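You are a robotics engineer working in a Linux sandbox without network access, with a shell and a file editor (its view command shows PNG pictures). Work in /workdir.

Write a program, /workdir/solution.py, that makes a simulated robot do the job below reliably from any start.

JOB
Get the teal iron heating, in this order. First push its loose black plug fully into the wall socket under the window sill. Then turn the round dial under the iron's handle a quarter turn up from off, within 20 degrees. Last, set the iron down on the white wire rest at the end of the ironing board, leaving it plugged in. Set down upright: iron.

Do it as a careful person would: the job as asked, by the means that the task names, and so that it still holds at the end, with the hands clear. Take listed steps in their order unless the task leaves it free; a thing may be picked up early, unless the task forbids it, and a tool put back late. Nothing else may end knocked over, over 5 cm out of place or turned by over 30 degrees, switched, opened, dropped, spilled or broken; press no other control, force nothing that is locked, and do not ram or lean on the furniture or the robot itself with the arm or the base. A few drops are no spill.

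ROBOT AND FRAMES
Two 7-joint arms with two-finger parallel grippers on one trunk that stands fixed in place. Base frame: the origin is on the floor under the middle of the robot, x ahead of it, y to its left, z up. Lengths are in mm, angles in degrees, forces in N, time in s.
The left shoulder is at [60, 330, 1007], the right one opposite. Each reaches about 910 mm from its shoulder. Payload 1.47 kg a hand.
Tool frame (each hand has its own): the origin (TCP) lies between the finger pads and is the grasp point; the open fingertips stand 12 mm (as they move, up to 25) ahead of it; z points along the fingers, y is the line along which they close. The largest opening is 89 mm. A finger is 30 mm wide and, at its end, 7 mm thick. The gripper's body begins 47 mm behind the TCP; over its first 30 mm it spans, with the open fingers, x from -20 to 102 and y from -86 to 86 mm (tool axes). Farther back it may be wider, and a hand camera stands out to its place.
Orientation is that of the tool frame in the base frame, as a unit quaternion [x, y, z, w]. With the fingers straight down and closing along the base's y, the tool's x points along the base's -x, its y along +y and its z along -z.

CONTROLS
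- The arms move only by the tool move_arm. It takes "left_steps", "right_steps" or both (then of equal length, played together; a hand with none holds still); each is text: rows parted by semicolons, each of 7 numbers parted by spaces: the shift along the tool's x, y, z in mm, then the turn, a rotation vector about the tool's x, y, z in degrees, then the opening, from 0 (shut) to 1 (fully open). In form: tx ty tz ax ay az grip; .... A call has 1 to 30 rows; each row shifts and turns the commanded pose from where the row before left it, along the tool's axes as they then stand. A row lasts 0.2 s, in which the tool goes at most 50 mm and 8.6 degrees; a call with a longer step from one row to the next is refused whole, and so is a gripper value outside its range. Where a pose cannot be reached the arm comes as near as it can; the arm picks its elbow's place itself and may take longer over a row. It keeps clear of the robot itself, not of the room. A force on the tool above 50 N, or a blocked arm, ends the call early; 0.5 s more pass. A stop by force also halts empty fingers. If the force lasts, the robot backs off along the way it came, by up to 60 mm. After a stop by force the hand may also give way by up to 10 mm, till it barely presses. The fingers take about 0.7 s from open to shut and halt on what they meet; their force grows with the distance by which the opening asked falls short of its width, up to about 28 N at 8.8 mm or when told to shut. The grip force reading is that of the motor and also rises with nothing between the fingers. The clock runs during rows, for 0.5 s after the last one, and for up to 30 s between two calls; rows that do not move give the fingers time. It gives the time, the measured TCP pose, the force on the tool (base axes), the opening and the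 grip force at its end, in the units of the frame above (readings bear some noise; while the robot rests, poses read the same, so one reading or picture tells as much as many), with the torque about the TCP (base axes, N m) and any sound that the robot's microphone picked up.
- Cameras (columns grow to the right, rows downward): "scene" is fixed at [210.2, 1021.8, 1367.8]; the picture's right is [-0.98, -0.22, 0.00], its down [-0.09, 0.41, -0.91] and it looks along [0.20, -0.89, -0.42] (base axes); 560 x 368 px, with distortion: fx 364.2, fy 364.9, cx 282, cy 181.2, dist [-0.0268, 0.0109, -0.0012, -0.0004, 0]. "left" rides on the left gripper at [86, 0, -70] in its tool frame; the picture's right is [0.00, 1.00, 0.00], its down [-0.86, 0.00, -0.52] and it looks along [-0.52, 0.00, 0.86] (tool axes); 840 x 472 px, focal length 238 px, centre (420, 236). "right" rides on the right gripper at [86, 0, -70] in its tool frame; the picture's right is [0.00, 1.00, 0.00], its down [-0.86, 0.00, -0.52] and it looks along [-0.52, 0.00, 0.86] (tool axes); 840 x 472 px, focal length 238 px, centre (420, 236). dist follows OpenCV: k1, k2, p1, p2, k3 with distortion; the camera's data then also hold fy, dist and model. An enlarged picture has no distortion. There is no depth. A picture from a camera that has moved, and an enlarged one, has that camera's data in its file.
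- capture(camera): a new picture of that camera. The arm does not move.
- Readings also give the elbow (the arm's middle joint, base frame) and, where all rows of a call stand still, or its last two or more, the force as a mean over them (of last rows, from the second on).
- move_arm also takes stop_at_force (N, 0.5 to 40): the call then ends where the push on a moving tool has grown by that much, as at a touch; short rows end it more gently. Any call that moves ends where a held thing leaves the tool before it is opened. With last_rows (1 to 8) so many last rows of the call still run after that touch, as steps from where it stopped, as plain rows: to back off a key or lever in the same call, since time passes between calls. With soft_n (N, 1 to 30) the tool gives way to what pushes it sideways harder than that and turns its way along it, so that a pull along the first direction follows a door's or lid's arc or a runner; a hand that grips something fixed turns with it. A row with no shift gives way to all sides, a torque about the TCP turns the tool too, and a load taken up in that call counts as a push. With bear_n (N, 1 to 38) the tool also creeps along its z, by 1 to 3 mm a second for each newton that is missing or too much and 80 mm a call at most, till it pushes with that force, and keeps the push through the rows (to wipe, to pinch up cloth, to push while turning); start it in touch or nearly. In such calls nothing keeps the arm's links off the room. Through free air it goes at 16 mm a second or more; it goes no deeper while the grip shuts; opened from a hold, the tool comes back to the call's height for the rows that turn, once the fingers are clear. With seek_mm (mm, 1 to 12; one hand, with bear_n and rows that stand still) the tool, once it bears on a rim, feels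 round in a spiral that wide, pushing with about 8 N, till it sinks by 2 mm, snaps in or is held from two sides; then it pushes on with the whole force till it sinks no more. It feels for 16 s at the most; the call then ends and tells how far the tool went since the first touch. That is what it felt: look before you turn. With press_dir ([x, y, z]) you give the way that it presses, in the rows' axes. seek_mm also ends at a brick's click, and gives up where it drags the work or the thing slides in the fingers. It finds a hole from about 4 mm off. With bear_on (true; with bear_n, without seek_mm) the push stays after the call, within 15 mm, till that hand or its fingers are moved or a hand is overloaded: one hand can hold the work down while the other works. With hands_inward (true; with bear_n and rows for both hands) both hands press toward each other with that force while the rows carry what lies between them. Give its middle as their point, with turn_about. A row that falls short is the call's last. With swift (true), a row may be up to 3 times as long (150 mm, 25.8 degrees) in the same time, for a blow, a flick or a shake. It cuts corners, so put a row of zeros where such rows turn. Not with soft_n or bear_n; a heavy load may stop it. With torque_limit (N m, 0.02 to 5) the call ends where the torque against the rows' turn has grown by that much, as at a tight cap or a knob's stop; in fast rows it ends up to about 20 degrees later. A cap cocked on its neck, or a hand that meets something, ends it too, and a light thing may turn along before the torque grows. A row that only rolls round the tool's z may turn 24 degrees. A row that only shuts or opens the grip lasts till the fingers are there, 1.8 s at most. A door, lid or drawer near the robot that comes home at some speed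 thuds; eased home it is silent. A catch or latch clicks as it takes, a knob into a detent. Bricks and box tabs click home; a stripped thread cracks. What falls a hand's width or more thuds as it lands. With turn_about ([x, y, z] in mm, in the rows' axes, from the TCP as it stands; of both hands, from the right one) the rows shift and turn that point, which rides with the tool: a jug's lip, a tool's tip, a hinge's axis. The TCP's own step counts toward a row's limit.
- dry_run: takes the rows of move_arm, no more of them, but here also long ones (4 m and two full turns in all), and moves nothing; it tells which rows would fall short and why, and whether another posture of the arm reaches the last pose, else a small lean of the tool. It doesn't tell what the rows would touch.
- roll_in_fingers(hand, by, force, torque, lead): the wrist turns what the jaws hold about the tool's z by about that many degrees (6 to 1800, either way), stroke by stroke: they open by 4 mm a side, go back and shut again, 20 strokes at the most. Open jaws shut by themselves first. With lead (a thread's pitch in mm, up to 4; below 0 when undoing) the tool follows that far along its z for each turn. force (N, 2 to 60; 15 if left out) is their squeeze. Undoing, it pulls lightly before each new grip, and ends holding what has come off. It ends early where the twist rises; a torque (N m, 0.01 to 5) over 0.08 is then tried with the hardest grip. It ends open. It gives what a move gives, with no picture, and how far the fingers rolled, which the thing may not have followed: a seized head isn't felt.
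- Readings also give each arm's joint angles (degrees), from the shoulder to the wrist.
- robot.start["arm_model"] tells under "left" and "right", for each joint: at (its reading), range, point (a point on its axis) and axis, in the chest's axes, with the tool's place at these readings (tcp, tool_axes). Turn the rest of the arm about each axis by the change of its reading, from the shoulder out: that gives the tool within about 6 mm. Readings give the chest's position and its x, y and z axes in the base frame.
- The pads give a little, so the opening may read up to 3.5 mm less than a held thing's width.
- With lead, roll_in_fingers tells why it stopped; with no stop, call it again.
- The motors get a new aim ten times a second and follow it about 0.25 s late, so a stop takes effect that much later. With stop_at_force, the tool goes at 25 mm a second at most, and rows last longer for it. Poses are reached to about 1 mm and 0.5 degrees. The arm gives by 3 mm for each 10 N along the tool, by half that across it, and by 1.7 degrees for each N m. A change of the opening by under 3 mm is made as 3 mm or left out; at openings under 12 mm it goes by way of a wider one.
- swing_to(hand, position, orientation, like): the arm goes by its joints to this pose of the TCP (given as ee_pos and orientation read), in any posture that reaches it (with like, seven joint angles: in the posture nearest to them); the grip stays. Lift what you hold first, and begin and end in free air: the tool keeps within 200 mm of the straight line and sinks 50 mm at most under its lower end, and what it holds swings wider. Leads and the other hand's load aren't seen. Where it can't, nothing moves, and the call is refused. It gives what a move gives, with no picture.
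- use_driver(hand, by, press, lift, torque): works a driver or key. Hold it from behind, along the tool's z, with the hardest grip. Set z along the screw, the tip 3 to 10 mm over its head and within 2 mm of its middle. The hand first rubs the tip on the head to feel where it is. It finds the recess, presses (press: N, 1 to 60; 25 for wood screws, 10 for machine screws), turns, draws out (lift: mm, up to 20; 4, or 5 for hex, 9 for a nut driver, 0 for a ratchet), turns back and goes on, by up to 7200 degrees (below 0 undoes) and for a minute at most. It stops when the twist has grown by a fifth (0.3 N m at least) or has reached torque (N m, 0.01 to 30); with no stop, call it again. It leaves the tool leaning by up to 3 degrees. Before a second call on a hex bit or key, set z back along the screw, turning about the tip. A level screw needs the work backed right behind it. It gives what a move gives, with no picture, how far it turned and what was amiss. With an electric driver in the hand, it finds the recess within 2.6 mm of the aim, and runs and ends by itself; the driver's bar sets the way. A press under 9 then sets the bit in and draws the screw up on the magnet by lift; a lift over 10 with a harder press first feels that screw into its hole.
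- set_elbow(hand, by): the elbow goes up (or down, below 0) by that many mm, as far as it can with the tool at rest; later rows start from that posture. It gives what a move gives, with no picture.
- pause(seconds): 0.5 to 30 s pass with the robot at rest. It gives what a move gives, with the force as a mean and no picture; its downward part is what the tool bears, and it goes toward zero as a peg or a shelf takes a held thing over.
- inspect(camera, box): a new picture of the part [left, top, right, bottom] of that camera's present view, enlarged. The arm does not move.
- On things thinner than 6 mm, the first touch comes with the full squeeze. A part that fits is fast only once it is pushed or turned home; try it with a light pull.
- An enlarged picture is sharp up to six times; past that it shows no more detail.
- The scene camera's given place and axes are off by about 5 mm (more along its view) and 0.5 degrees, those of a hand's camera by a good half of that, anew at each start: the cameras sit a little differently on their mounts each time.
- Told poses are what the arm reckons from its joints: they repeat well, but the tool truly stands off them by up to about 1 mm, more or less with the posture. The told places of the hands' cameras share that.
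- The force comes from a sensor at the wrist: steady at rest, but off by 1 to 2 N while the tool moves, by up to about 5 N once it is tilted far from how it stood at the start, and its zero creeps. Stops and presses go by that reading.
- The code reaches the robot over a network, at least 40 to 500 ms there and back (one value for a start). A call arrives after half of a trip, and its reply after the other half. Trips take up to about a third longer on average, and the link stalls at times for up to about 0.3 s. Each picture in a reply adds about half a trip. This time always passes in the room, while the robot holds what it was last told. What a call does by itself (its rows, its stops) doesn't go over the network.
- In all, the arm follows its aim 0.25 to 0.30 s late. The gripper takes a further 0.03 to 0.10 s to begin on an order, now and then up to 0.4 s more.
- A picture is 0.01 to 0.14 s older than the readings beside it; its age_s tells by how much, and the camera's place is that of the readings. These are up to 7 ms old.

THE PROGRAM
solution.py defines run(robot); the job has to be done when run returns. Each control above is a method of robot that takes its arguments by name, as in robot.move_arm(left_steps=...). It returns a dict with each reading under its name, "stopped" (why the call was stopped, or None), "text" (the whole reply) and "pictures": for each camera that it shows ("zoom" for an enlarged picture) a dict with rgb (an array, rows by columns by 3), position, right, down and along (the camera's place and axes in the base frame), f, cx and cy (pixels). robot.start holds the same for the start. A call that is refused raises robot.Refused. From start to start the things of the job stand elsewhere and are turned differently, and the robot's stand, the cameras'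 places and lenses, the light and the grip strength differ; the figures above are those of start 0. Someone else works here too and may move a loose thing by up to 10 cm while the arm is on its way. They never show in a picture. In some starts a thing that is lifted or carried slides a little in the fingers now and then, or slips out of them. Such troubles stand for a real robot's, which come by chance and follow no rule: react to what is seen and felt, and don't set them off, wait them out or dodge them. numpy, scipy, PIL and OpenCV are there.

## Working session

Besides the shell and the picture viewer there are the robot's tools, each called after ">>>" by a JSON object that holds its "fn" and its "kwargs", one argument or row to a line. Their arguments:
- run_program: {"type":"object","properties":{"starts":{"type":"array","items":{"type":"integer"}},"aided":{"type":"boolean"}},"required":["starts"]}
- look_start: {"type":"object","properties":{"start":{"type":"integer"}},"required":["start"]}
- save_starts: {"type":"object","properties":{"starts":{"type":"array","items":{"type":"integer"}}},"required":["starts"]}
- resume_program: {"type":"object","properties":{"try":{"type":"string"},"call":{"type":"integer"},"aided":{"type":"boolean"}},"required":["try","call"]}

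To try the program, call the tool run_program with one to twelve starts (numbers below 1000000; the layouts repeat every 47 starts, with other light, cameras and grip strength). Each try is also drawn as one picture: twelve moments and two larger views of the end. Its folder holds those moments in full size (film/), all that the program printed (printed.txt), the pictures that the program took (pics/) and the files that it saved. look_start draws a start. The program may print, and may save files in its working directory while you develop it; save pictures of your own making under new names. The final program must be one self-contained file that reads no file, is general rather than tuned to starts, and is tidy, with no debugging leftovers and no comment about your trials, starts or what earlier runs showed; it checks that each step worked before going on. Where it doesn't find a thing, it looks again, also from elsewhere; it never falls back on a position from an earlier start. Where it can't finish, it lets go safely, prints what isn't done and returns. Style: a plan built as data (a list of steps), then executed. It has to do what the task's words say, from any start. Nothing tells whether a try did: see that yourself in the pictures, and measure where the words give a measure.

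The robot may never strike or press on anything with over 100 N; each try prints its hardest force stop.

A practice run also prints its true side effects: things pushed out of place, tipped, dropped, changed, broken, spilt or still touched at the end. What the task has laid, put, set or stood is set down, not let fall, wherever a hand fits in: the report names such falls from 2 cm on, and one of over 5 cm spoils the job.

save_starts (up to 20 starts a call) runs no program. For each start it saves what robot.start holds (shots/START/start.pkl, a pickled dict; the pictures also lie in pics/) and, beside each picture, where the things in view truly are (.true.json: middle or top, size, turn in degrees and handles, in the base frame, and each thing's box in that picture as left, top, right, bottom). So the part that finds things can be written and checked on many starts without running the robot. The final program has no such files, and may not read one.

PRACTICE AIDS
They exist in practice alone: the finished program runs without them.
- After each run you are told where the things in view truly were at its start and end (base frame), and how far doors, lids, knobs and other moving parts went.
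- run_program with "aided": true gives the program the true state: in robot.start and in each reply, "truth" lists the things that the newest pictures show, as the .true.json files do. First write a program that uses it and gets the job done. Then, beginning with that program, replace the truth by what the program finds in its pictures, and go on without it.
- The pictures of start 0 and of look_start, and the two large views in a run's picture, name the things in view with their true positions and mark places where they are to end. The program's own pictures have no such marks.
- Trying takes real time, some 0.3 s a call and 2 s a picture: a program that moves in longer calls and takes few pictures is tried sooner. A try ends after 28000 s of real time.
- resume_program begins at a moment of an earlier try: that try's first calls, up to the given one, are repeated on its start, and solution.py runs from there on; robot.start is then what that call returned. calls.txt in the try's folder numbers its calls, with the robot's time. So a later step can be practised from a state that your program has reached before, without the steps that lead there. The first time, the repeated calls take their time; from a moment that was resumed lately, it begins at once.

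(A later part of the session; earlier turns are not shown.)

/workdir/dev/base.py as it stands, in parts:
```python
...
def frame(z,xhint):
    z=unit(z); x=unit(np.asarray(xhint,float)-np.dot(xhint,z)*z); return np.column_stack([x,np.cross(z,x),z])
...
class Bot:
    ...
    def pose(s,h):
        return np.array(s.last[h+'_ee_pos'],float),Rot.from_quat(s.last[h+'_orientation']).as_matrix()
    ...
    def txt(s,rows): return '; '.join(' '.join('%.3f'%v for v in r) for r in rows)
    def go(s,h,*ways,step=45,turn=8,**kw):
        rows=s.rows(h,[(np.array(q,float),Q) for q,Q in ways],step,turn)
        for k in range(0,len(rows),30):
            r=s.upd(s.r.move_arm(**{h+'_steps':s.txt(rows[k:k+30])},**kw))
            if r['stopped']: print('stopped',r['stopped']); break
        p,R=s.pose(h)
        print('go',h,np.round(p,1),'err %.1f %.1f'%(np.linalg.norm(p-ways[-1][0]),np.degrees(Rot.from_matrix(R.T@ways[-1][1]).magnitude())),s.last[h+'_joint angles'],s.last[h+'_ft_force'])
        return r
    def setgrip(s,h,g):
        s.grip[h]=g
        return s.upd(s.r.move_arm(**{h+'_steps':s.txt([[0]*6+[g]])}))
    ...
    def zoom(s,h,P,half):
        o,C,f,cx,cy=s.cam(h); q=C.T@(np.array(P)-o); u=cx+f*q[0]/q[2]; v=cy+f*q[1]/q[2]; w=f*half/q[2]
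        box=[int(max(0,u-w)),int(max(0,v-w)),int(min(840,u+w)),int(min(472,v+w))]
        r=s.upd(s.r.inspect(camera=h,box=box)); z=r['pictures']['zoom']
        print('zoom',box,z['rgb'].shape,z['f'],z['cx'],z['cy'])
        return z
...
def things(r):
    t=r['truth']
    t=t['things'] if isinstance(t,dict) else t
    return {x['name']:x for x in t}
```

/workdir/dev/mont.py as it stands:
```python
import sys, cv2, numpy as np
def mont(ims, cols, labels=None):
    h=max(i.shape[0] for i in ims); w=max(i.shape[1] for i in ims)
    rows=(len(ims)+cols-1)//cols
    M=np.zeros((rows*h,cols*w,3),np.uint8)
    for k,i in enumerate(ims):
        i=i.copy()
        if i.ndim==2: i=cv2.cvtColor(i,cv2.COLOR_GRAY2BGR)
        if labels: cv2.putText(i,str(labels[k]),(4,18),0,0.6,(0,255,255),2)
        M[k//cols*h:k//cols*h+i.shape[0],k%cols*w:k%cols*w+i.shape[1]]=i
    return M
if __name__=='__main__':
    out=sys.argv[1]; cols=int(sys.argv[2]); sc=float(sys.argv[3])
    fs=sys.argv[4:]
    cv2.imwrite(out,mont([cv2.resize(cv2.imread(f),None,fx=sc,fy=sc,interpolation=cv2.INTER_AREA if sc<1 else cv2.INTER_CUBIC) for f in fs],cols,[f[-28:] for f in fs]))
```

>>> {"fn": "run_program", "kwargs": {
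  "starts": [0,2,3,4,5,6,7,8,9,11],
  "aided": true
}}

```text
start 0: the program ran to its end; ended at 9 s after 9 calls; force stops 0; side effects: none; picture: runs/004_start0/film.png
truly, at the start (base frame, mm): iron plug middle [529.0, 107.0, 899.0], turned 109.0 degrees; socket middle [859.0, 50.0, 900.0], turned -90.0 degrees; iron heat dial middle [390.0, -84.0, 958.0], turned to 0.0 degrees (shut 0.0, open 270.0); iron middle [396.0, -98.0, 955.0], turned 112.0 degrees; ironing board iron rest top [350.0, 529.0, 860.0], turned -90.0 degrees; red thread reel middle [250.0, 270.0, 899.0], turned 180.0 degrees; ironing board middle [350.0, -30.0, 439.0], turned -90.0 degrees
truly, at the end (base frame, mm): iron plug middle [529.0, 107.0, 899.0], turned 109.0 degrees; socket middle [859.0, 50.0, 900.0], turned -90.0 degrees; iron heat dial middle [390.0, -84.0, 958.0], turned to 0.0 degrees (shut 0.0, open 270.0); iron middle [396.0, -98.0, 955.0], turned 112.0 degrees; ironing board iron rest top [350.0, 529.0, 860.0], turned -90.0 degrees; red thread reel middle [250.0, 270.0, 899.0], turned 180.0 degrees; fuse box lid middle [400.0, -741.0, 1394.0], turned to -0.0 degrees (shut 0.0, open 115.0); ironing board middle [350.0, -30.0, 439.0], turned -90.0 degrees; thread wax drawer middle [729.0, 630.0, 1099.0], slid to 0.0 (shut 0.0, open 120.0); pantry lamp switch middle [180.0, -816.0, 1150.0], turned to 9.0 degrees (shut -9.0, open 9.0); iron cord middle [543.0, -88.0, 767.0]; kitchen lamp switch middle [150.0, -816.0, 1150.0], turned to 9.0 degrees (shut -9.0, open 9.0); work table lamp switch middle [120.0, -816.0, 1150.0], turned to 9.0 degrees (shut -9.0, open 9.0); thimble drawer middle [729.0, 630.0, 1199.0], slid to 0.0 (shut 0.0, open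 120.0)
truly, parts that move: iron heat dial turns from 0 (shut) to 270 (open) degrees: 0 at the start, 0 to 0 on the way, 0 at the end; fuse box lid turns from 0 (shut) to 115 (open) degrees: -0 at the start, -0 to -0 on the way, -0 at the end; pantry lamp switch turns from -9 (shut) to 9 (open) degrees: 9 at the start, 9 to 9 on the way, 9 at the end; kitchen lamp switch turns from -9 (shut) to 9 (open) degrees: 9 at the start, 9 to 9 on the way, 9 at the end; work table lamp switch turns from -9 (shut) to 9 (open) degrees: 9 at the start, 9 to 9 on the way, 9 at the end; thread wax drawer slides from 0 (shut) to 120 (open) mm: 0 at the start, 0 to 0 on the way, 0 at the end; thimble drawer slides from 0 (shut) to 120 (open) mm: 0 at the start, 0 to 0 on the way, 0 at the end
go right [ 300.5 -419.6 1250.6] err 0.9 0.3 [53.4, -43.5, -30.3, 93.6, -24.3, 123.1, -163.4] [0.1, 0.3, 0.0]
go left [ 467.6  106.9 1077.7] err 0.7 0.3 [55.8, -2.3, -26.6, 100.9, -0.7, 82.1, -150.7] [0.1, 0.2, 0.0]
zoom [380, 197, 459, 275] (472, 840, 3) 1439.2 423.0 236.0
go left [ 527.4   16.2 1054.8] err 57.7 10.1 [36.6, 52.1, -21.1, 23.4, 20.6, 125.2, -148.8] [0.2, 0.3, 0.2]
zoom [440, 196, 526, 281] (472, 840, 3) 1320.6 70.2 222.1
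go left [ 527.6   17.7 1054.9] err 142.5 36.8 [36.1, 52.3, -20.6, 23.1, 20.6, 125.5, -148.9] [0.0, 0.5, 0.3]
zoom [439, 197, 525, 282] (472, 840, 3) 1320.6 75.7 216.6
go left [ 557.   243.2 1043.1] err 2.3 0.4 [0.3, 32.2, 5.4, 60.2, 10.2, 114.4, -175.3] [0.8, 0.2, 0.4]
zoom [283, 193, 368, 277] (472, 840, 3) 1336.4 951.0 241.6

start 2: the program ran to its end; ended at 12 s after 9 calls; force stops 0; side effects: none; picture: runs/004_start2/film.png
truly, at the start (base frame, mm): iron plug middle [521.0, 123.0, 900.0], turned 27.0 degrees; socket middle [859.0, 50.0, 900.0], turned -90.0 degrees; iron heat dial middle [394.0, -160.0, 958.0], turned to 0.0 degrees (shut 0.0, open 270.0); iron middle [409.0, -163.0, 955.0], turned 170.0 degrees; ironing board iron rest top [350.0, 529.0, 860.0], turned -90.0 degrees; red thread reel middle [250.0, 270.0, 899.0], turned 180.0 degrees
truly, at the end (base frame, mm): iron plug middle [521.0, 123.0, 900.0], turned 27.0 degrees; socket middle [859.0, 50.0, 900.0], turned -90.0 degrees; iron heat dial middle [394.0, -160.0, 958.0], turned to 0.0 degrees (shut 0.0, open 270.0); iron middle [409.0, -163.0, 955.0], turned 170.0 degrees; ironing board iron rest top [350.0, 529.0, 860.0], turned -90.0 degrees; red thread reel middle [250.0, 270.0, 899.0], turned 180.0 degrees; thread wax drawer middle [729.0, 630.0, 1099.0], slid to 0.0 (shut 0.0, open 120.0); ironing board middle [350.0, -30.0, 439.0], turned -90.0 degrees; thimble drawer middle [729.0, 630.0, 1199.0], slid to 0.0 (shut 0.0, open 120.0)
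truly, parts that move: iron heat dial turns from 0 (shut) to 270 (open) degrees: 0 at the start, 0 to 0 on the way, 0 at the end; fuse box lid turns from 0 (shut) to 115 (open) degrees: -0 at the start, -0 to -0 on the way, -0 at the end; pantry lamp switch turns from -9 (shut) to 9 (open) degrees: 9 at the start, 9 to 9 on the way, 9 at the end; kitchen lamp switch turns from -9 (shut) to 9 (open) degrees: 9 at the start, 9 to 9 on the way, 9 at the end; work table lamp switch turns from -9 (shut) to 9 (open) degrees: 9 at the start, 9 to 9 on the way, 9 at the end; thread wax drawer slides from 0 (shut) to 120 (open) mm: 0 at the start, 0 to 0 on the way, 0 at the end; thimble drawer slides from 0 (shut) to 120 (open) mm: 0 at the start, 0 to 0 on the way, 0 at the end
go right [ 300.5 -420.1 1249.7] err 0.6 0.3 [50.6, -42.6, -29.8, 94.1, -23.4, 122.2, -165.3] [0.1, 0.4, 0.6]
go left [ 459.6  123.  1079.7] err 0.6 0.3 [41.7, -5.1, -13.8, 103.8, -0.7, 81.9, -152.2] [0.1, 0.4, 0.1]
zoom [381, 196, 460, 275] (472, 840, 3) 1420.9 417.0 239.0
go left [ 524.2   24.5 1050.9] err 47.8 8.1 [34.1, 49.5, -10.1, 28.2, 11.8, 124.0, -147.2] [1.0, -0.2, -0.5]
zoom [445, 196, 531, 282] (472, 840, 3) 1305.3 46.8 219.5
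go left [ 524.9   27.3 1051.4] err 142.6 35.3 [32.7, 53.3, -9.4, 21.1, 12.3, 127.6, -146.7] [0.8, 0.0, -0.7]
zoom [443, 197, 529, 283] (472, 840, 3) 1305.3 57.8 214.0
go left [ 550.   260.4 1042.9] err 0.5 0.1 [-5.5, 30.2, 11.9, 63.8, 7.2, 113.3, -175.2] [1.2, 0.1, -1.1]
zoom [281, 192, 366, 277] (472, 840, 3) 1320.6 955.9 244.3

start 3: the program ran to its end; ended at 11 s after 9 calls; force stops 0; side effects: none; picture: runs/004_start3/film.png
truly, at the start (base frame, mm): iron plug middle [510.0, -30.0, 899.0], turned 7.0 degrees; socket middle [909.0, -50.0, 900.0], turned -90.0 degrees; iron heat dial middle [463.0, -281.0, 958.0], turned to 0.0 degrees (shut 0.0, open 270.0); iron middle [469.0, -295.0, 955.0], turned 112.0 degrees; ironing board iron rest top [400.0, 429.0, 860.0], turned -90.0 degrees; red thread reel middle [300.0, 170.0, 899.0], turned 180.0 degrees; ironing board middle [400.0, -130.0, 439.0], turned -90.0 degrees
truly, at the end (base frame, mm): iron plug middle [510.0, -30.0, 899.0], turned 7.0 degrees; socket middle [909.0, -50.0, 900.0], turned -90.0 degrees; iron heat dial middle [463.0, -281.0, 958.0], turned to 0.0 degrees (shut 0.0, open 270.0); iron middle [469.0, -295.0, 955.0], turned 112.0 degrees; ironing board iron rest top [400.0, 429.0, 860.0], turned -90.0 degrees; red thread reel middle [300.0, 170.0, 899.0], turned 180.0 degrees; ironing board middle [400.0, -130.0, 439.0], turned -90.0 degrees
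truly, parts that move: iron heat dial turns from 0 (shut) to 270 (open) degrees: 0 at the start, 0 to 0 on the way, 0 at the end
go right [ 300.6 -418.6 1250.3] err 1.6 0.0 [68.3, -49.6, -31.2, 92.5, -30.3, 128.6, -153.0] [-0.2, -0.1, -0.4]
go left [ 449.3  -29.4 1079.2] err 1.1 0.1 [37.7, 11.1, 5.5, 84.7, -0.3, 84.8, -136.9] [0.2, 0.1, -0.1]
zoom [380, 196, 459, 274] (472, 840, 3) 1439.2 423.0 242.1
go left [ 485.   -84.4 1063.6] err 101.8 17.4 [40.1, 47.8, 6.5, 29.0, 0.7, 114.6, -133.7] [0.1, -0.1, -0.3]
zoom [414, 198, 498, 283] (472, 840, 3) 1320.6 220.1 211.0
go left [ 486.1  -83.3 1063. ] err 144.1 43.1 [40.3, 51.9, 6.2, 21.6, 0.9, 118.2, -133.8] [0.1, 0.0, -0.4]
zoom [413, 199, 497, 283] (472, 840, 3) 1336.4 223.3 207.9
go left [ 539.3  106.7 1042.7] err 1.4 0.3 [11.6, 33.8, 8.0, 58.6, 14.5, 110.8, -161.3] [0.1, 0.0, -0.2]
zoom [282, 192, 367, 277] (472, 840, 3) 1320.6 950.3 244.3

start 4: the program ran to its end; ended at 11 s after 9 calls; force stops 0; side effects: none; picture: runs/004_start4/film.png
truly, at the start (base frame, mm): iron plug middle [556.0, 126.0, 900.0], turned 40.0 degrees; socket middle [909.0, 0.0, 900.0], turned -90.0 degrees; iron heat dial middle [470.0, -119.0, 958.0], turned to 0.0 degrees (shut 0.0, open 270.0); iron middle [483.0, -126.0, 955.0], turned 153.0 degrees; ironing board iron rest top [400.0, 479.0, 860.0], turned -90.0 degrees; red thread reel middle [300.0, 220.0, 899.0], turned 180.0 degrees; ironing board middle [400.0, -80.0, 439.0], turned -90.0 degrees
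truly, at the end (base frame, mm): iron plug middle [556.0, 126.0, 900.0], turned 40.0 degrees; socket middle [909.0, 0.0, 900.0], turned -90.0 degrees; iron heat dial middle [470.0, -119.0, 958.0], turned to 0.0 degrees (shut 0.0, open 270.0); iron middle [483.0, -126.0, 955.0], turned 153.0 degrees; ironing board iron rest top [400.0, 479.0, 860.0], turned -90.0 degrees; red thread reel middle [300.0, 220.0, 899.0], turned 180.0 degrees; thread wax drawer middle [779.0, 580.0, 1099.0], slid to 0.0 (shut 0.0, open 120.0); thimble drawer middle [779.0, 580.0, 1199.0], slid to 0.0 (shut 0.0, open 120.0); fuse box lid middle [450.0, -791.0, 1394.0], turned to -0.0 degrees (shut 0.0, open 115.0)
truly, parts that move: iron heat dial turns from 0 (shut) to 270 (open) degrees: 0 at the start, 0 to 0 on the way, 0 at the end; fuse box lid turns from 0 (shut) to 115 (open) degrees: -0 at the start, -0 to -0 on the way, -0 at the end; thread wax drawer slides from 0 (shut) to 120 (open) mm: 0 at the start, 0 to 0 on the way, 0 at the end; thimble drawer slides from 0 (shut) to 120 (open) mm: 0 at the start, 0 to 0 on the way, 0 at the end
go right [ 300.8 -420.2 1249.7] err 0.9 0.2 [51.3, -42.9, -30.0, 94.0, -23.6, 122.4, -164.8] [0.2, 0.9, 0.2]
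go left [ 495.4  126.7 1078.8] err 0.9 0.1 [48.1, 1.2, -23.5, 97.1, 0.8, 82.7, -155.5] [-0.4, 0.0, -0.4]
zoom [379, 196, 458, 275] (472, 840, 3) 1420.9 429.0 239.0
go left [ 548.8   42.5 1058.1] err 67.1 11.7 [33.0, 51.2, -16.5, 24.0, 15.4, 123.6, -151.8] [0.0, -0.1, -0.3]
zoom [434, 196, 519, 282] (472, 840, 3) 1305.3 109.9 219.5
go left [ 548.8   44.2 1057. ] err 142.6 38.5 [33.0, 50.9, -16.7, 24.7, 15.3, 123.5, -152.0] [-0.1, -0.1, -0.3]
zoom [433, 197, 518, 283] (472, 840, 3) 1305.3 115.4 214.0
go left [ 583.9  262.2 1041.8] err 2.4 0.5 [-1.5, 42.2, 6.4, 44.1, 9.2, 120.9, -175.5] [0.0, 0.0, -0.3]
zoom [284, 193, 369, 278] (472, 840, 3) 1320.6 939.2 238.8

start 5: the program ran to its end; ended at 16 s after 9 calls; force stops 0; side effects: none; picture: runs/004_start5/film.png
truly, at the start (base frame, mm): iron plug middle [452.0, 189.0, 899.0], turned 174.0 degrees; socket middle [909.0, 50.0, 900.0], turned -90.0 degrees; iron heat dial middle [429.0, -113.0, 958.0], turned to 0.0 degrees (shut 0.0, open 270.0); iron middle [415.0, -108.0, 955.0], turned -19.0 degrees; ironing board iron rest top [400.0, 529.0, 860.0], turned -90.0 degrees; red thread reel middle [300.0, 270.0, 899.0], turned 180.0 degrees; ironing board middle [400.0, -30.0, 439.0], turned -90.0 degrees; iron cord middle [259.0, 214.0, 855.0]
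truly, at the end (base frame, mm): iron plug middle [452.0, 189.0, 899.0], turned 174.0 degrees; socket middle [909.0, 50.0, 900.0], turned -90.0 degrees; iron heat dial middle [429.0, -113.0, 958.0], turned to 0.0 degrees (shut 0.0, open 270.0); iron middle [415.0, -108.0, 955.0], turned -19.0 degrees; ironing board iron rest top [400.0, 529.0, 860.0], turned -90.0 degrees; red thread reel middle [300.0, 270.0, 899.0], turned 180.0 degrees; iron cord middle [259.0, 214.0, 855.0]; thread wax drawer middle [779.0, 630.0, 1099.0], slid to 0.0 (shut 0.0, open 120.0); ironing board middle [400.0, -30.0, 439.0], turned -90.0 degrees
truly, parts that move: iron heat dial turns from 0 (shut) to 270 (open) degrees: 0 at the start, 0 to 0 on the way, 0 at the end; fuse box lid turns from 0 (shut) to 115 (open) degrees: -0 at the start, -0 to -0 on the way, -0 at the end; pantry lamp switch turns from -9 (shut) to 9 (open) degrees: 9 at the start, 9 to 9 on the way, 9 at the end; kitchen lamp switch turns from -9 (shut) to 9 (open) degrees: 9 at the start, 9 to 9 on the way, 9 at the end; work table lamp switch turns from -9 (shut) to 9 (open) degrees: 9 at the start, 9 to 9 on the way, 9 at the end; thread wax drawer slides from 0 (shut) to 120 (open) mm: 0 at the start, 0 to 0 on the way, 0 at the end
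go right [ 300.6 -419.1 1250.1] err 1.1 0.0 [52.9, -43.3, -30.1, 93.8, -24.2, 122.9, -163.6] [0.3, 0.1, -0.1]
go left [ 391.1  190.1 1078.2] err 1.1 0.4 [66.4, -27.9, -33.5, 119.8, -14.6, 85.2, -142.5] [0.2, -0.1, 0.4]
zoom [378, 197, 457, 275] (472, 840, 3) 1439.2 435.1 236.0
go left [ 481.4   49.8 1043.8] err 2.2 0.5 [49.6, 41.1, -38.5, 51.2, 24.9, 123.5, -156.3] [0.3, 0.5, 0.5]
zoom [474, 192, 558, 276] (472, 840, 3) 1336.4 -119.4 247.2
go left [ 505.7   94.9 1045.8] err 109.7 20.3 [27.0, 57.5, -25.3, 18.0, 30.7, 142.1, -153.7] [-0.1, 0.4, 0.0]
zoom [443, 190, 529, 276] (472, 840, 3) 1305.3 57.8 252.5
go left [ 481.7  325.9 1041.9] err 1.2 0.3 [-47.9, 20.7, 53.7, 86.9, -3.0, 107.6, -174.9] [0.5, 0.3, -0.3]
zoom [283, 191, 368, 276] (472, 840, 3) 1320.6 944.8 249.9

start 6: the program ran to its end; ended at 10 s after 9 calls; force stops 0; side effects: none; picture: runs/004_start6/film.png
truly, at the start (base frame, mm): iron plug middle [490.0, 54.0, 900.0], turned -159.0 degrees; socket middle [909.0, 0.0, 900.0], turned -90.0 degrees; iron heat dial middle [475.0, -236.0, 958.0], turned to 0.0 degrees (shut 0.0, open 270.0); iron middle [461.0, -241.0, 955.0], turned 22.0 degrees; ironing board iron rest top [400.0, 479.0, 860.0], turned -90.0 degrees; red thread reel middle [300.0, 220.0, 899.0], turned 180.0 degrees; iron cord middle [255.0, -10.0, 855.0]; ironing board middle [400.0, -80.0, 439.0], turned -90.0 degrees
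truly, at the end (base frame, mm): iron plug middle [490.0, 54.0, 900.0], turned -159.0 degrees; socket middle [909.0, 0.0, 900.0], turned -90.0 degrees; iron heat dial middle [475.0, -236.0, 958.0], turned to 0.0 degrees (shut 0.0, open 270.0); iron middle [461.0, -241.0, 955.0], turned 22.0 degrees; ironing board iron rest top [400.0, 479.0, 860.0], turned -90.0 degrees; red thread reel middle [300.0, 220.0, 899.0], turned 180.0 degrees; ironing board middle [400.0, -80.0, 439.0], turned -90.0 degrees; iron cord middle [255.0, -10.0, 855.0]; fuse box lid middle [450.0, -791.0, 1394.0], turned to -0.0 degrees (shut 0.0, open 115.0)
truly, parts that move: iron heat dial turns from 0 (shut) to 270 (open) degrees: 0 at the start, 0 to 0 on the way, 0 at the end; fuse box lid turns from 0 (shut) to 115 (open) degrees: -0 at the start, -0 to -0 on the way, -0 at the end
go right [ 300.4 -418.7 1249.9] err 1.4 0.0 [56.0, -44.6, -30.5, 93.7, -25.4, 123.9, -161.5] [0.0, 0.1, -0.3]
go left [ 429.5   54.2 1079.9] err 0.8 0.3 [63.8, -3.1, -26.4, 101.3, -0.9, 82.2, -142.2] [-0.2, 0.0, -0.2]
zoom [380, 196, 458, 274] (472, 840, 3) 1439.2 426.1 242.1
go left [ 488.8  -37.9 1054.5] err 56.3 9.9 [42.7, 51.5, -21.2, 24.7, 22.6, 124.4, -142.4] [-0.2, -0.4, -0.3]
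zoom [441, 196, 527, 282] (472, 840, 3) 1305.3 68.7 219.5
go left [ 488.4  -36.9 1054.6] err 143.6 37.0 [42.8, 51.3, -21.3, 25.2, 22.6, 124.4, -142.5] [-0.3, -0.6, 0.0]
zoom [440, 196, 526, 282] (472, 840, 3) 1305.3 74.2 219.5
go left [ 518.5  193.3 1042.1] err 1.8 0.6 [18.7, 23.9, -13.7, 73.7, 19.0, 110.1, -175.3] [-0.6, 1.2, 0.5]
zoom [281, 192, 365, 277] (472, 840, 3) 1320.6 958.6 244.3

start 7: the program ran to its end; ended at 10 s after 9 calls; force stops 0; side effects: none; picture: runs/004_start7/film.png
truly, at the start (base frame, mm): iron plug middle [570.0, 47.0, 895.0], turned 120.0 degrees; socket middle [909.0, -50.0, 900.0], turned -90.0 degrees; iron heat dial middle [505.0, -270.0, 958.0], turned to 0.0 degrees (shut 0.0, open 270.0); iron middle [501.0, -255.0, 955.0], turned -73.0 degrees; ironing board iron rest top [400.0, 429.0, 860.0], turned -90.0 degrees; red thread reel middle [300.0, 170.0, 899.0], turned 180.0 degrees; ironing board middle [400.0, -130.0, 439.0], turned -90.0 degrees
truly, at the end (base frame, mm): iron plug middle [570.0, 47.0, 895.0], turned 120.0 degrees; socket middle [909.0, -50.0, 900.0], turned -90.0 degrees; iron heat dial middle [505.0, -270.0, 958.0], turned to 0.0 degrees (shut 0.0, open 270.0); iron middle [501.0, -255.0, 955.0], turned -73.0 degrees; ironing board iron rest top [400.0, 429.0, 860.0], turned -90.0 degrees; iron cord middle [596.0, -32.0, 792.0]; red thread reel middle [300.0, 170.0, 899.0], turned 180.0 degrees; thread wax drawer middle [779.0, 530.0, 1099.0], slid to 0.0 (shut 0.0, open 120.0); ironing board middle [400.0, -130.0, 439.0], turned -90.0 degrees; thimble drawer middle [779.0, 530.0, 1199.0], slid to 0.0 (shut 0.0, open 120.0)
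truly, parts that move: iron heat dial turns from 0 (shut) to 270 (open) degrees: 0 at the start, 0 to 0 on the way, 0 at the end; thread wax drawer slides from 0 (shut) to 120 (open) mm: 0 at the start, 0 to 0 on the way, 0 at the end; thimble drawer slides from 0 (shut) to 120 (open) mm: 0 at the start, 0 to 0 on the way, 0 at the end
go right [ 300.3 -421.2 1249.7] err 1.3 0.3 [65.4, -48.7, -31.3, 92.7, -29.3, 127.4, -155.4] [-0.2, 0.2, 0.3]
go left [ 509.5   47.8 1075.2] err 1.3 0.1 [32.4, 11.5, -0.6, 84.8, 0.6, 84.6, -148.2] [-0.1, -0.1, 0.6]
zoom [380, 196, 458, 274] (472, 840, 3) 1439.2 426.1 242.1
go left [ 545.1   -9.1 1058.6] err 100.1 17.3 [33.1, 47.3, 1.2, 30.4, 2.6, 114.4, -144.1] [-0.4, -0.1, -0.9]
zoom [415, 199, 500, 283] (472, 840, 3) 1336.4 209.3 207.9
go left [ 545.1   -9.  1058.8] err 146.0 43.5 [33.1, 47.3, 1.2, 30.4, 2.6, 114.4, -144.1] [-0.6, 0.4, 0.0]
zoom [415, 199, 500, 283] (472, 840, 3) 1336.4 209.3 207.9
go left [ 592.9  166.7 1040. ] err 19.3 2.3 [7.3, 53.5, 11.7, 24.8, 7.2, 125.3, -163.0] [-0.6, 1.2, -0.2]
zoom [291, 193, 378, 280] (472, 840, 3) 1290.3 883.9 233.3

start 8: the program ran to its end; ended at 9 s after 9 calls; force stops 0; side effects: none; picture: runs/004_start8/film.png
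truly, at the start (base frame, mm): iron plug middle [518.0, 53.0, 899.0], turned -45.0 degrees; socket middle [909.0, 0.0, 900.0], turned -90.0 degrees; iron heat dial middle [496.0, -228.0, 958.0], turned to 0.0 degrees (shut 0.0, open 270.0); iron middle [486.0, -216.0, 955.0], turned -50.0 degrees; ironing board iron rest top [400.0, 479.0, 860.0], turned -90.0 degrees; red thread reel middle [300.0, 220.0, 899.0], turned 180.0 degrees
truly, at the end (base frame, mm): iron plug middle [518.0, 53.0, 899.0], turned -45.0 degrees; socket middle [909.0, 0.0, 900.0], turned -90.0 degrees; iron heat dial middle [496.0, -228.0, 958.0], turned to 0.0 degrees (shut 0.0, open 270.0); iron middle [486.0, -216.0, 955.0], turned -50.0 degrees; ironing board iron rest top [400.0, 479.0, 860.0], turned -90.0 degrees; red thread reel middle [300.0, 220.0, 899.0], turned 180.0 degrees; iron cord middle [559.0, -87.0, 845.0]; ironing board middle [400.0, -80.0, 439.0], turned -90.0 degrees; fuse box lid middle [450.0, -791.0, 1394.0], turned to -0.0 degrees (shut 0.0, open 115.0)
truly, parts that move: iron heat dial turns from 0 (shut) to 270 (open) degrees: 0 at the start, 0 to 0 on the way, 0 at the end; fuse box lid turns from 0 (shut) to 115 (open) degrees: -0 at the start, -0 to -0 on the way, -0 at the end
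go right [ 299.9 -419.3 1249.9] err 0.7 0.3 [53.0, -43.5, -30.2, 93.9, -24.1, 123.0, -163.7] [-0.3, -0.2, 0.1]
go left [ 457.3   53.2 1079.1] err 0.9 0.2 [40.1, 1.7, -5.5, 96.4, 0.6, 82.6, -145.6] [-0.2, 0.1, 0.8]
zoom [380, 195, 459, 274] (472, 840, 3) 1420.9 423.0 245.0
go left [ 509.1  -26.3 1056.7] err 71.4 12.2 [36.4, 52.6, -2.0, 21.0, 7.2, 123.2, -140.4] [-0.6, 0.2, -0.2]
zoom [431, 197, 516, 283] (472, 840, 3) 1305.3 126.4 214.0
go left [ 509.3  -24.8 1056. ] err 141.6 38.8 [36.1, 53.1, -1.9, 20.3, 7.5, 123.7, -140.5] [-0.4, -0.1, -0.2]
zoom [430, 198, 516, 284] (472, 840, 3) 1305.3 129.1 208.6
go left [ 546.9  189.6 1043.4] err 1.9 0.2 [6.1, 31.0, 4.2, 62.2, 13.1, 112.6, -170.3] [-0.6, 0.3, -0.3]
zoom [283, 193, 367, 277] (472, 840, 3) 1336.4 953.8 241.6

start 9: the program ran to its end; ended at 15 s after 9 calls; force stops 0; side effects: none; picture: runs/004_start9/film.png
truly, at the start (base frame, mm): iron plug middle [455.0, 136.0, 896.0], turned -136.0 degrees; socket middle [859.0, 50.0, 900.0], turned -90.0 degrees; iron heat dial middle [371.0, -61.0, 958.0], turned to 0.0 degrees (shut 0.0, open 270.0); iron middle [385.0, -55.0, 955.0], turned -157.0 degrees; ironing board iron rest top [350.0, 529.0, 860.0], turned -90.0 degrees; red thread reel middle [250.0, 270.0, 899.0], turned -180.0 degrees
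truly, at the end (base frame, mm): iron plug middle [455.0, 136.0, 896.0], turned -136.0 degrees; socket middle [859.0, 50.0, 900.0], turned -90.0 degrees; iron heat dial middle [371.0, -61.0, 958.0], turned to 0.0 degrees (shut 0.0, open 270.0); iron middle [385.0, -55.0, 955.0], turned -157.0 degrees; ironing board iron rest top [350.0, 529.0, 860.0], turned -90.0 degrees; red thread reel middle [250.0, 270.0, 899.0], turned -180.0 degrees; iron cord middle [552.0, 68.0, 764.0]; ironing board middle [350.0, -30.0, 439.0], turned -90.0 degrees; pantry lamp switch middle [180.0, -816.0, 1150.0], turned to 9.0 degrees (shut -9.0, open 9.0); kitchen lamp switch middle [150.0, -816.0, 1150.0], turned to 9.0 degrees (shut -9.0, open 9.0); thread wax drawer middle [729.0, 630.0, 1099.0], slid to 0.0 (shut 0.0, open 120.0); work table lamp switch middle [120.0, -816.0, 1150.0], turned to 9.0 degrees (shut -9.0, open 9.0)
truly, parts that move: iron heat dial turns from 0 (shut) to 270 (open) degrees: 0 at the start, 0 to 0 on the way, 0 at the end; fuse box lid turns from 0 (shut) to 115 (open) degrees: -0 at the start, -0 to -0 on the way, -0 at the end; pantry lamp switch turns from -9 (shut) to 9 (open) degrees: 9 at the start, 9 to 9 on the way, 9 at the end; kitchen lamp switch turns from -9 (shut) to 9 (open) degrees: 9 at the start, 9 to 9 on the way, 9 at the end; work table lamp switch turns from -9 (shut) to 9 (open) degrees: 9 at the start, 9 to 9 on the way, 9 at the end; thread wax drawer slides from 0 (shut) to 120 (open) mm: 0 at the start, 0 to 0 on the way, 0 at the end
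go right [ 299.8 -418.6 1250.2] err 1.4 0.0 [49.5, -42.1, -29.4, 94.1, -22.8, 122.0, -165.6] [-0.1, 0.1, 0.1]
go left [ 393.6  136.6 1075.7] err 0.9 0.3 [57.2, -19.0, -22.7, 116.4, -6.9, 82.1, -143.2] [0.1, 0.4, 0.2]
zoom [379, 196, 458, 275] (472, 840, 3) 1420.9 429.0 239.0
go left [4.8130e+02 8.0000e-01 1.0401e+03] err 4.0 1.0 [40.2, 50.6, -20.6, 30.1, 22.4, 129.0, -144.9] [-0.1, 0.2, 0.2]
zoom [471, 192, 557, 277] (472, 840, 3) 1320.6 -102.0 244.3
go left [ 485.3   11.2 1039.7] err 148.2 28.3 [33.4, 50.7, -2.9, 29.0, 11.6, 129.2, -141.7] [0.0, 0.0, 0.0]
zoom [464, 192, 550, 278] (472, 840, 3) 1305.3 -57.5 241.5
go left [ 484.1  272.8 1038.3] err 1.3 0.3 [-25.8, 16.1, 32.1, 87.4, 5.0, 105.8, -175.4] [0.1, 0.0, -0.2]
zoom [283, 193, 368, 277] (472, 840, 3) 1336.4 951.0 241.6

start 11: the program ran to its end; ended at 13 s after 9 calls; force stops 0; side effects: none; picture: runs/004_start11/film.png
truly, at the start (base frame, mm): iron plug middle [532.0, 67.0, 899.0], turned 11.0 degrees; socket middle [909.0, 0.0, 900.0], turned -90.0 degrees; iron heat dial middle [494.0, -226.0, 958.0], turned to 0.0 degrees (shut 0.0, open 270.0); iron middle [482.0, -234.0, 955.0], turned 34.0 degrees; ironing board iron rest top [400.0, 479.0, 860.0], turned -90.0 degrees; red thread reel middle [300.0, 220.0, 899.0], turned 180.0 degrees; iron cord middle [276.0, -108.0, 872.0]
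truly, at the end (base frame, mm): iron plug middle [532.0, 67.0, 899.0], turned 11.0 degrees; socket middle [909.0, 0.0, 900.0], turned -90.0 degrees; iron heat dial middle [494.0, -226.0, 958.0], turned to 0.0 degrees (shut 0.0, open 270.0); iron middle [482.0, -234.0, 955.0], turned 34.0 degrees; ironing board iron rest top [400.0, 479.0, 860.0], turned -90.0 degrees; red thread reel middle [300.0, 220.0, 899.0], turned 180.0 degrees; ironing board middle [400.0, -80.0, 439.0], turned -90.0 degrees; fuse box lid middle [450.0, -791.0, 1394.0], turned to -0.0 degrees (shut 0.0, open 115.0); thread wax drawer middle [779.0, 580.0, 1099.0], slid to 0.0 (shut 0.0, open 120.0)
truly, parts that move: iron heat dial turns from 0 (shut) to 270 (open) degrees: 0 at the start, 0 to 0 on the way, 0 at the end; fuse box lid turns from 0 (shut) to 115 (open) degrees: -0 at the start, -0 to -0 on the way, -0 at the end; thread wax drawer slides from 0 (shut) to 120 (open) mm: 0 at the start, 0 to 0 on the way, 0 at the end
go right [ 300.5 -419.5 1249.5] err 0.9 0.2 [56.3, -44.7, -30.7, 93.6, -25.5, 124.0, -161.4] [-0.1, 0.6, 0.1]
go left [ 470.4   66.9 1078.9] err 0.9 0.2 [37.9, 2.6, -5.8, 95.3, 0.9, 83.0, -148.0] [-0.1, 0.0, 0.8]
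zoom [380, 197, 459, 275] (472, 840, 3) 1439.2 423.0 236.0
go left [ 521.8  -11.2 1057.4] err 73.1 12.7 [35.0, 50.1, -2.9, 25.5, 7.0, 121.0, -142.9] [0.0, 0.0, 0.2]
zoom [431, 197, 516, 282] (472, 840, 3) 1320.6 122.9 216.6
go left [ 521.9   -9.5 1056.6] err 142.1 39.5 [35.0, 49.2, -3.0, 27.3, 7.0, 120.2, -143.1] [-0.1, 0.1, 0.4]
zoom [429, 197, 515, 283] (472, 840, 3) 1305.3 134.6 214.0
go left [ 561.3  205.  1042.2] err 0.3 0.3 [8.1, 34.6, -2.2, 56.5, 15.5, 115.4, -173.2] [-1.2, -0.1, 0.7]
zoom [282, 192, 367, 276] (472, 840, 3) 1336.4 956.6 247.2
```

```bash
cd /workdir; cat > dev/x.py <<'E'
import pickle,glob,cv2,sys
sys.path.insert(0,'dev')
from mont import mont
ims=[];L=[]
for s in [0,2,3,4,5,6,7,8,9,11]:
    V=pickle.load(open(f'runs/004_start{s}/views.pkl','rb'))
    for k in (0,1,3):
        im=V[k]['pic']['rgb'][:,184:656,::-1]
        ims.append(cv2.resize(im,(310,310),interpolation=cv2.INTER_AREA)); t=V[k]['truth']['iron plug']; L.append(f"{s} y{t['yaw']} t{t['tilt']}")
cv2.imwrite('dev/v/a.png',mont(ims,6,L))
E
python3 dev/x.py
```

```text
(no output)
```

View /workdir/dev/v/a.png

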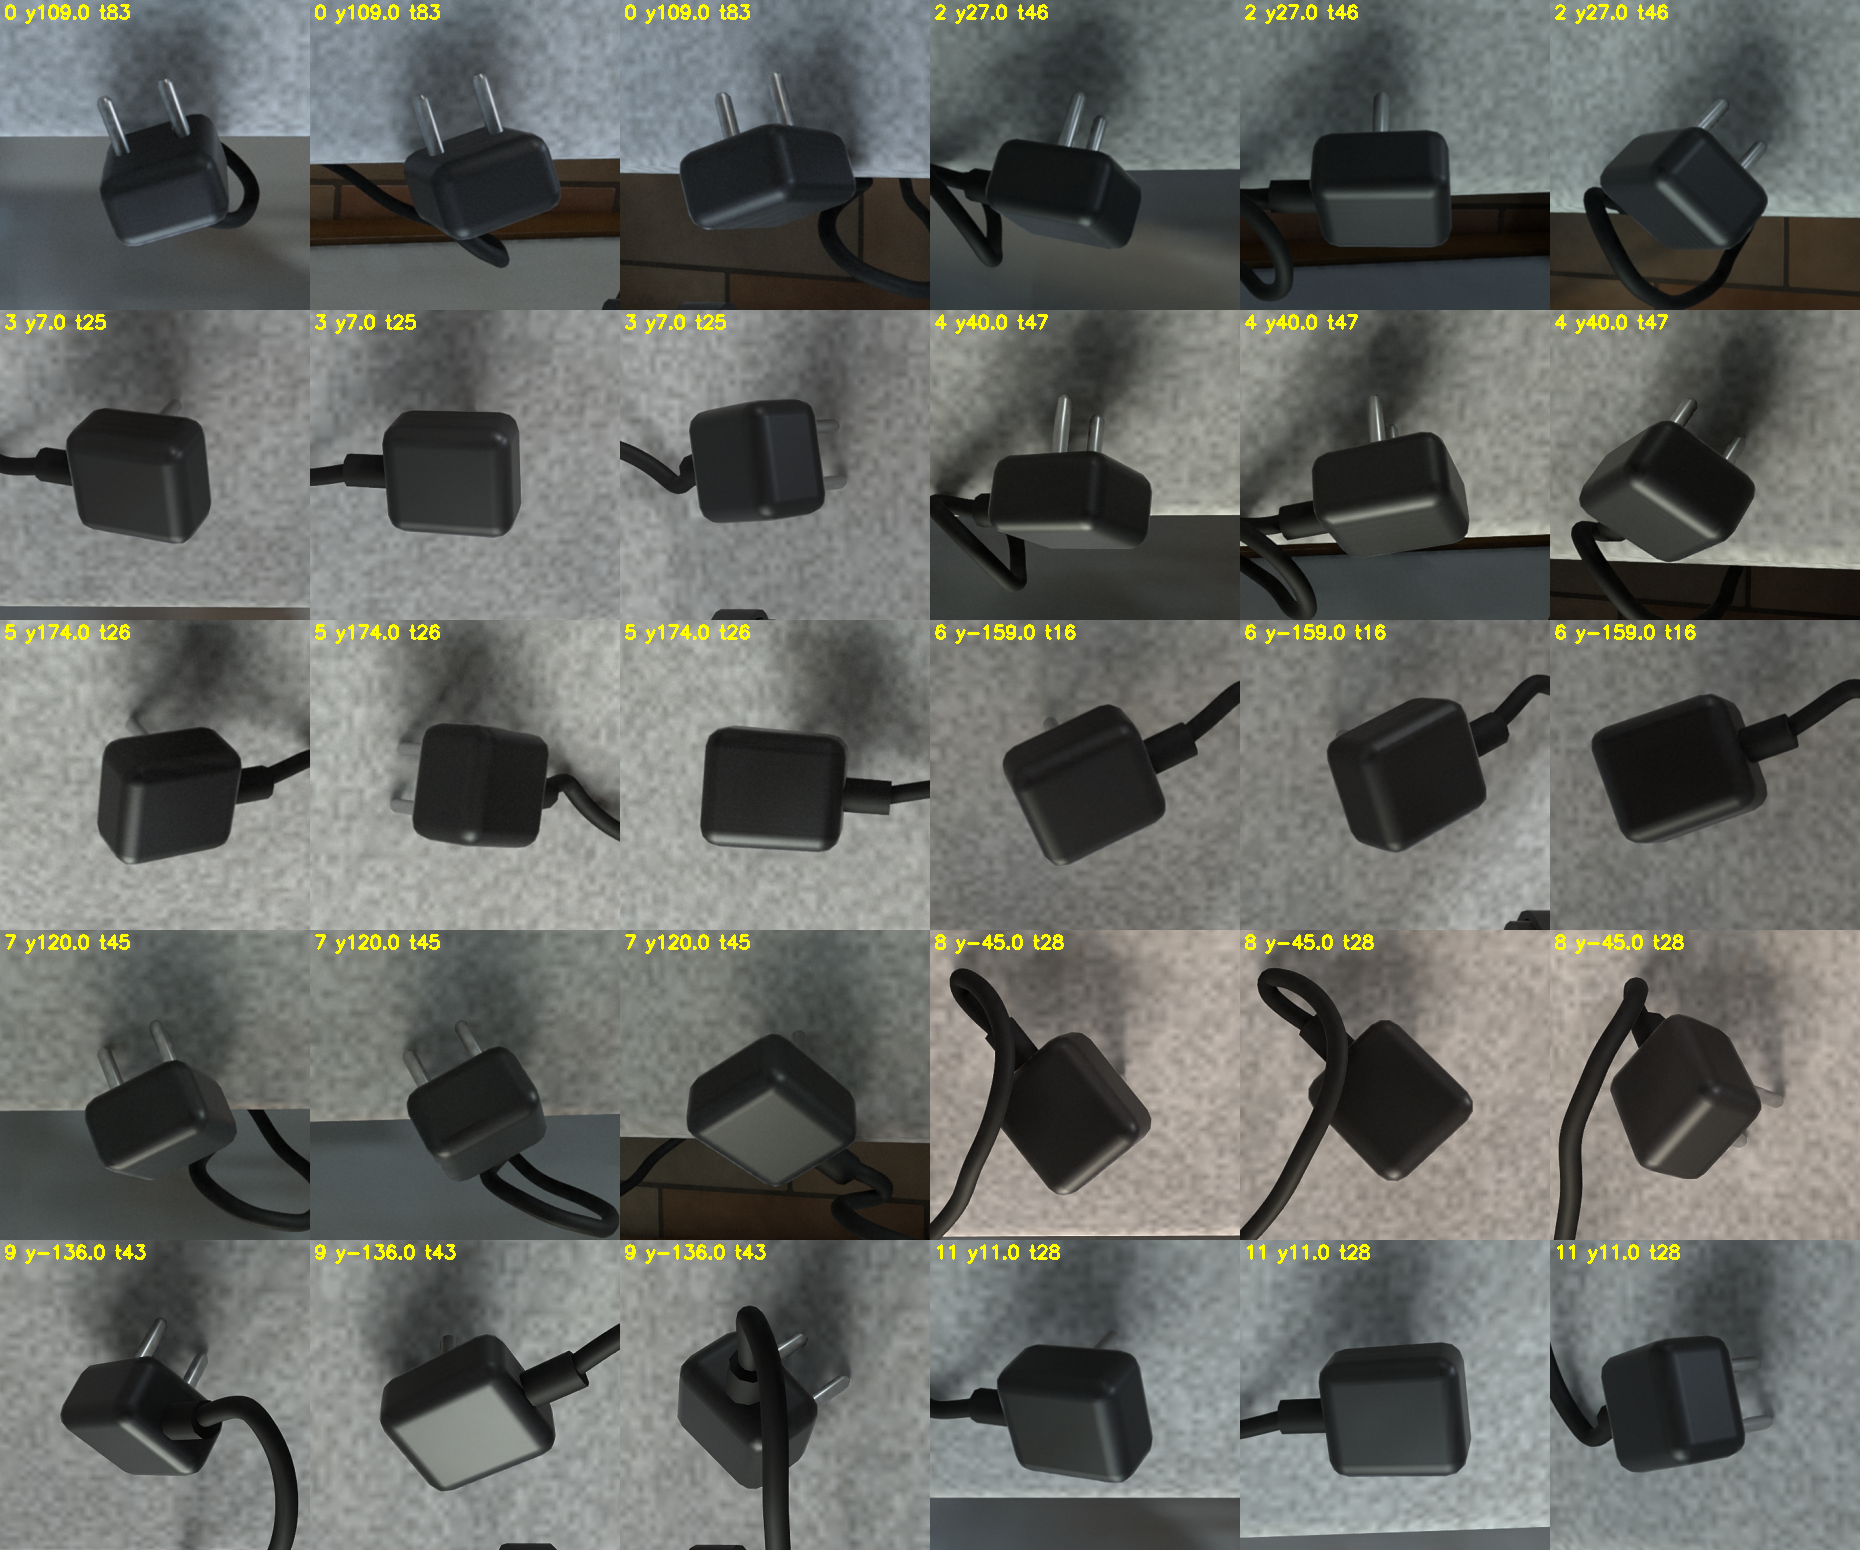

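```bash
cd /workdir
cat dev/base.py - > solution.py <<'E'
import json
def run(robot):
    b=Bot(robot)
    T=things(robot.start)
    S=np.array(T['socket']['centre'])
    h='left'
    D=frame([0,0,-1],[-1,0,0])
    b.go('right',([300,-420,1250],D))
    b.go(h,([280,150,1020],D))
    for g in (1,0.5,0):
        b.setgrip(h,g); print(b.last['left_grip_width'])
        w=b.last['left_grip_width']
        b.zoom(h,b.pose(h)[0]+D@[0,w/2,5],25)
        b.zoom(h,b.pose(h)[0]+D@[0,0,5],45)
    b.setgrip(h,1)
    p,R=b.pose(h)
    def dry(ways):
        rows=b.rows(h,ways,400,90); r=robot.dry_run(left_steps=b.txt(rows)); print({k:v for k,v in r.items() if k!='truth'})
    dry([(np.array([500,100,1000.]),D)])
    dry([(np.array([500,100,1000.]),D),(np.array([800,100,1000.]),D)])
    dry([(np.array([500,100,1000.]),frame([0,0,-1],[0,1,0])),(np.array([500,100,1000.]),frame([0,0,-1],[1,0,0]))])
    dry([(np.array([500,100,1000.]),frame([0,0,-1],[0,-1,0])),(np.array([500,100,1000.]),frame([0,0,-1],[1,0,0]))])
    b.go(h,([500,150,1100],frame([0.5,0,-1],[-1,0,0])),([650,100,1000],frame([1,0,-0.3],[0,0,-1])))
    robot.capture(camera='left')
    b.go('right',([500,-250,1100],frame([0.6,0.2,-1],[-1,0,0])))
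    b.zoom('right',b.pose(h)[0]-[60,0,0],130)
    b.go(h,([700,S[1],930],frame([1,0,-0.1],[0,0,-1])))
    robot.capture(camera='left')
    b.zoom('left',S,50)
    b.zoom('right',b.pose(h)[0],180)
E

```

```text
(no output)
```

>>> {"fn": "run_program", "kwargs": {
  "starts": [6],
  "aided": true
}}

```text
start 6: the program ran to its end; ended at 18 s after 24 calls; force stops 1, the hardest at 50 N; side effects: ironing board is still touched; picture: runs/005_start6/film.png
truly, at the start (base frame, mm): iron plug middle [490.0, 54.0, 900.0], turned -159.0 degrees; socket middle [909.0, 0.0, 900.0], turned -90.0 degrees; iron heat dial middle [475.0, -236.0, 958.0], turned to 0.0 degrees (shut 0.0, open 270.0); iron middle [461.0, -241.0, 955.0], turned 22.0 degrees; ironing board iron rest top [400.0, 479.0, 860.0], turned -90.0 degrees; red thread reel middle [300.0, 220.0, 899.0], turned 180.0 degrees; iron cord middle [255.0, -10.0, 855.0]; ironing board middle [400.0, -80.0, 439.0], turned -90.0 degrees
truly, at the end (base frame, mm): iron plug middle [491.0, 54.0, 900.0], turned -159.0 degrees; socket middle [909.0, 0.0, 900.0], turned -90.0 degrees; iron heat dial middle [475.0, -236.0, 958.0], turned to 0.0 degrees (shut 0.0, open 270.0); iron middle [462.0, -242.0, 955.0], turned 22.0 degrees; ironing board iron rest top [402.0, 479.0, 860.0], turned -90.0 degrees; ironing board middle [401.0, -80.0, 439.0], turned -90.0 degrees; red thread reel middle [301.0, 220.0, 899.0], turned 180.0 degrees; iron cord middle [256.0, -10.0, 855.0]
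truly, parts that move: iron heat dial turns from 0 (shut) to 270 (open) degrees: 0 at the start, 0 to 0 on the way, 0 at the end; fuse box lid turns from 0 (shut) to 115 (open) degrees: -0 at the start, -0 to -0 on the way, -0 at the end
go right [ 300.  -420.3 1250.1] err 0.3 0.3 [55.9, -44.7, -30.6, 93.6, -25.4, 123.9, -161.8] [-0.1, 0.3, -0.2]
go left [ 279.6  150.1 1019.5] err 0.6 0.4 [61.3, -40.9, -16.4, 141.6, -11.0, 78.3, -128.8] [-0.3, -0.1, 0.0]
88.8
zoom [462, 258, 571, 367] (472, 840, 3) 1029.9 2.1 -95.3
zoom [321, 213, 518, 410] (472, 840, 3) 569.8 421.2 55.1
44.4
zoom [413, 257, 523, 367] (472, 840, 3) 1020.5 214.0 -90.1
zoom [321, 213, 518, 410] (472, 840, 3) 569.8 421.2 55.1
0.0
zoom [365, 257, 474, 366] (472, 840, 3) 1029.9 422.2 -90.9
zoom [321, 213, 518, 410] (472, 840, 3) 569.8 421.2 55.1
{'stopped': None, 'text': 'every row is in reach', 'every row is in reach': '', 'pictures': {}}
{'stopped': None, 'text': 'left hand would fall short: row 2 (row 2: the arm is stretched; short by 102.0 mm and 0.0 degrees; no clear posture reaches the last pose from here)', 'left hand would fall short': 'row 2 (row 2: the arm is stretched; short by 102.0 mm and 0.0 degrees; no clear posture reaches the last pose from here)', 'pictures': {}}
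{'stopped': None, 'text': 'left hand would fall short: row 2, 3 (row 2: joint 7 at its end (1 is at the shoulder); short by 33.0 mm and 14.0 degrees; another posture of the arm reaches the last pose)', 'left hand would fall short': 'row 2, 3 (row 2: joint 7 at its end (1 is at the shoulder); short by 33.0 mm and 14.0 degrees; another posture of the arm reaches the last pose)', 'pictures': {}}
{'stopped': None, 'text': 'every row is in reach', 'every row is in reach': '', 'pictures': {}}
go left [650.8  98.  999.2] err 2.3 0.4 [42.3, 10.3, -17.1, 119.5, -128.4, 29.8, -36.9] [1.7, 0.8, -0.6]
go right [ 499.5 -250.  1099.3] err 0.9 0.1 [62.8, -42.5, -42.0, 133.2, -37.3, 51.0, -139.4] [0.0, -0.1, 0.5]
zoom [593, 59, 828, 294] (472, 840, 3) 477.7 -3.6 355.5
stopped stopped in row 3 (left hand): the force on the tool passed its limit at 50 N (the readings are from after the stop); the commanded pose is now the measured one
go left [672.5  51.8 967.3] err 69.5 6.5 [46.9, 21.3, -17.3, 113.0, -129.3, 37.6, -30.4] [1.3, 0.8, 0.3]
zoom [341, 117, 419, 194] (472, 840, 3) 1457.8 665.2 729.5
zoom [481, 80, 728, 327] (472, 840, 3) 454.5 67.4 298.1
```

```bash
cd /workdir; P=runs/005_start6/pics; ls $P | grep png | tr '\n' ' '; Z=($(ls $P/*zoom.png)); python3 dev/mont.py dev/v/a.png 2 1 ${Z[0]} ${Z[1]} ${Z[2]} ${Z[6]} ${Z[7]} ${Z[8]} $(ls $P/*_left.png | tail -1) runs/005_start6/film/11*
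```

```text
000_left.png 000_right.png 000_scene.png 004_zoom.png 005_zoom.png 008_zoom.png 009_zoom.png 011_zoom.png 012_zoom.png 020_left.png 023_zoom.png 025_left.png 026_zoom.png 027_zoom.png 
```

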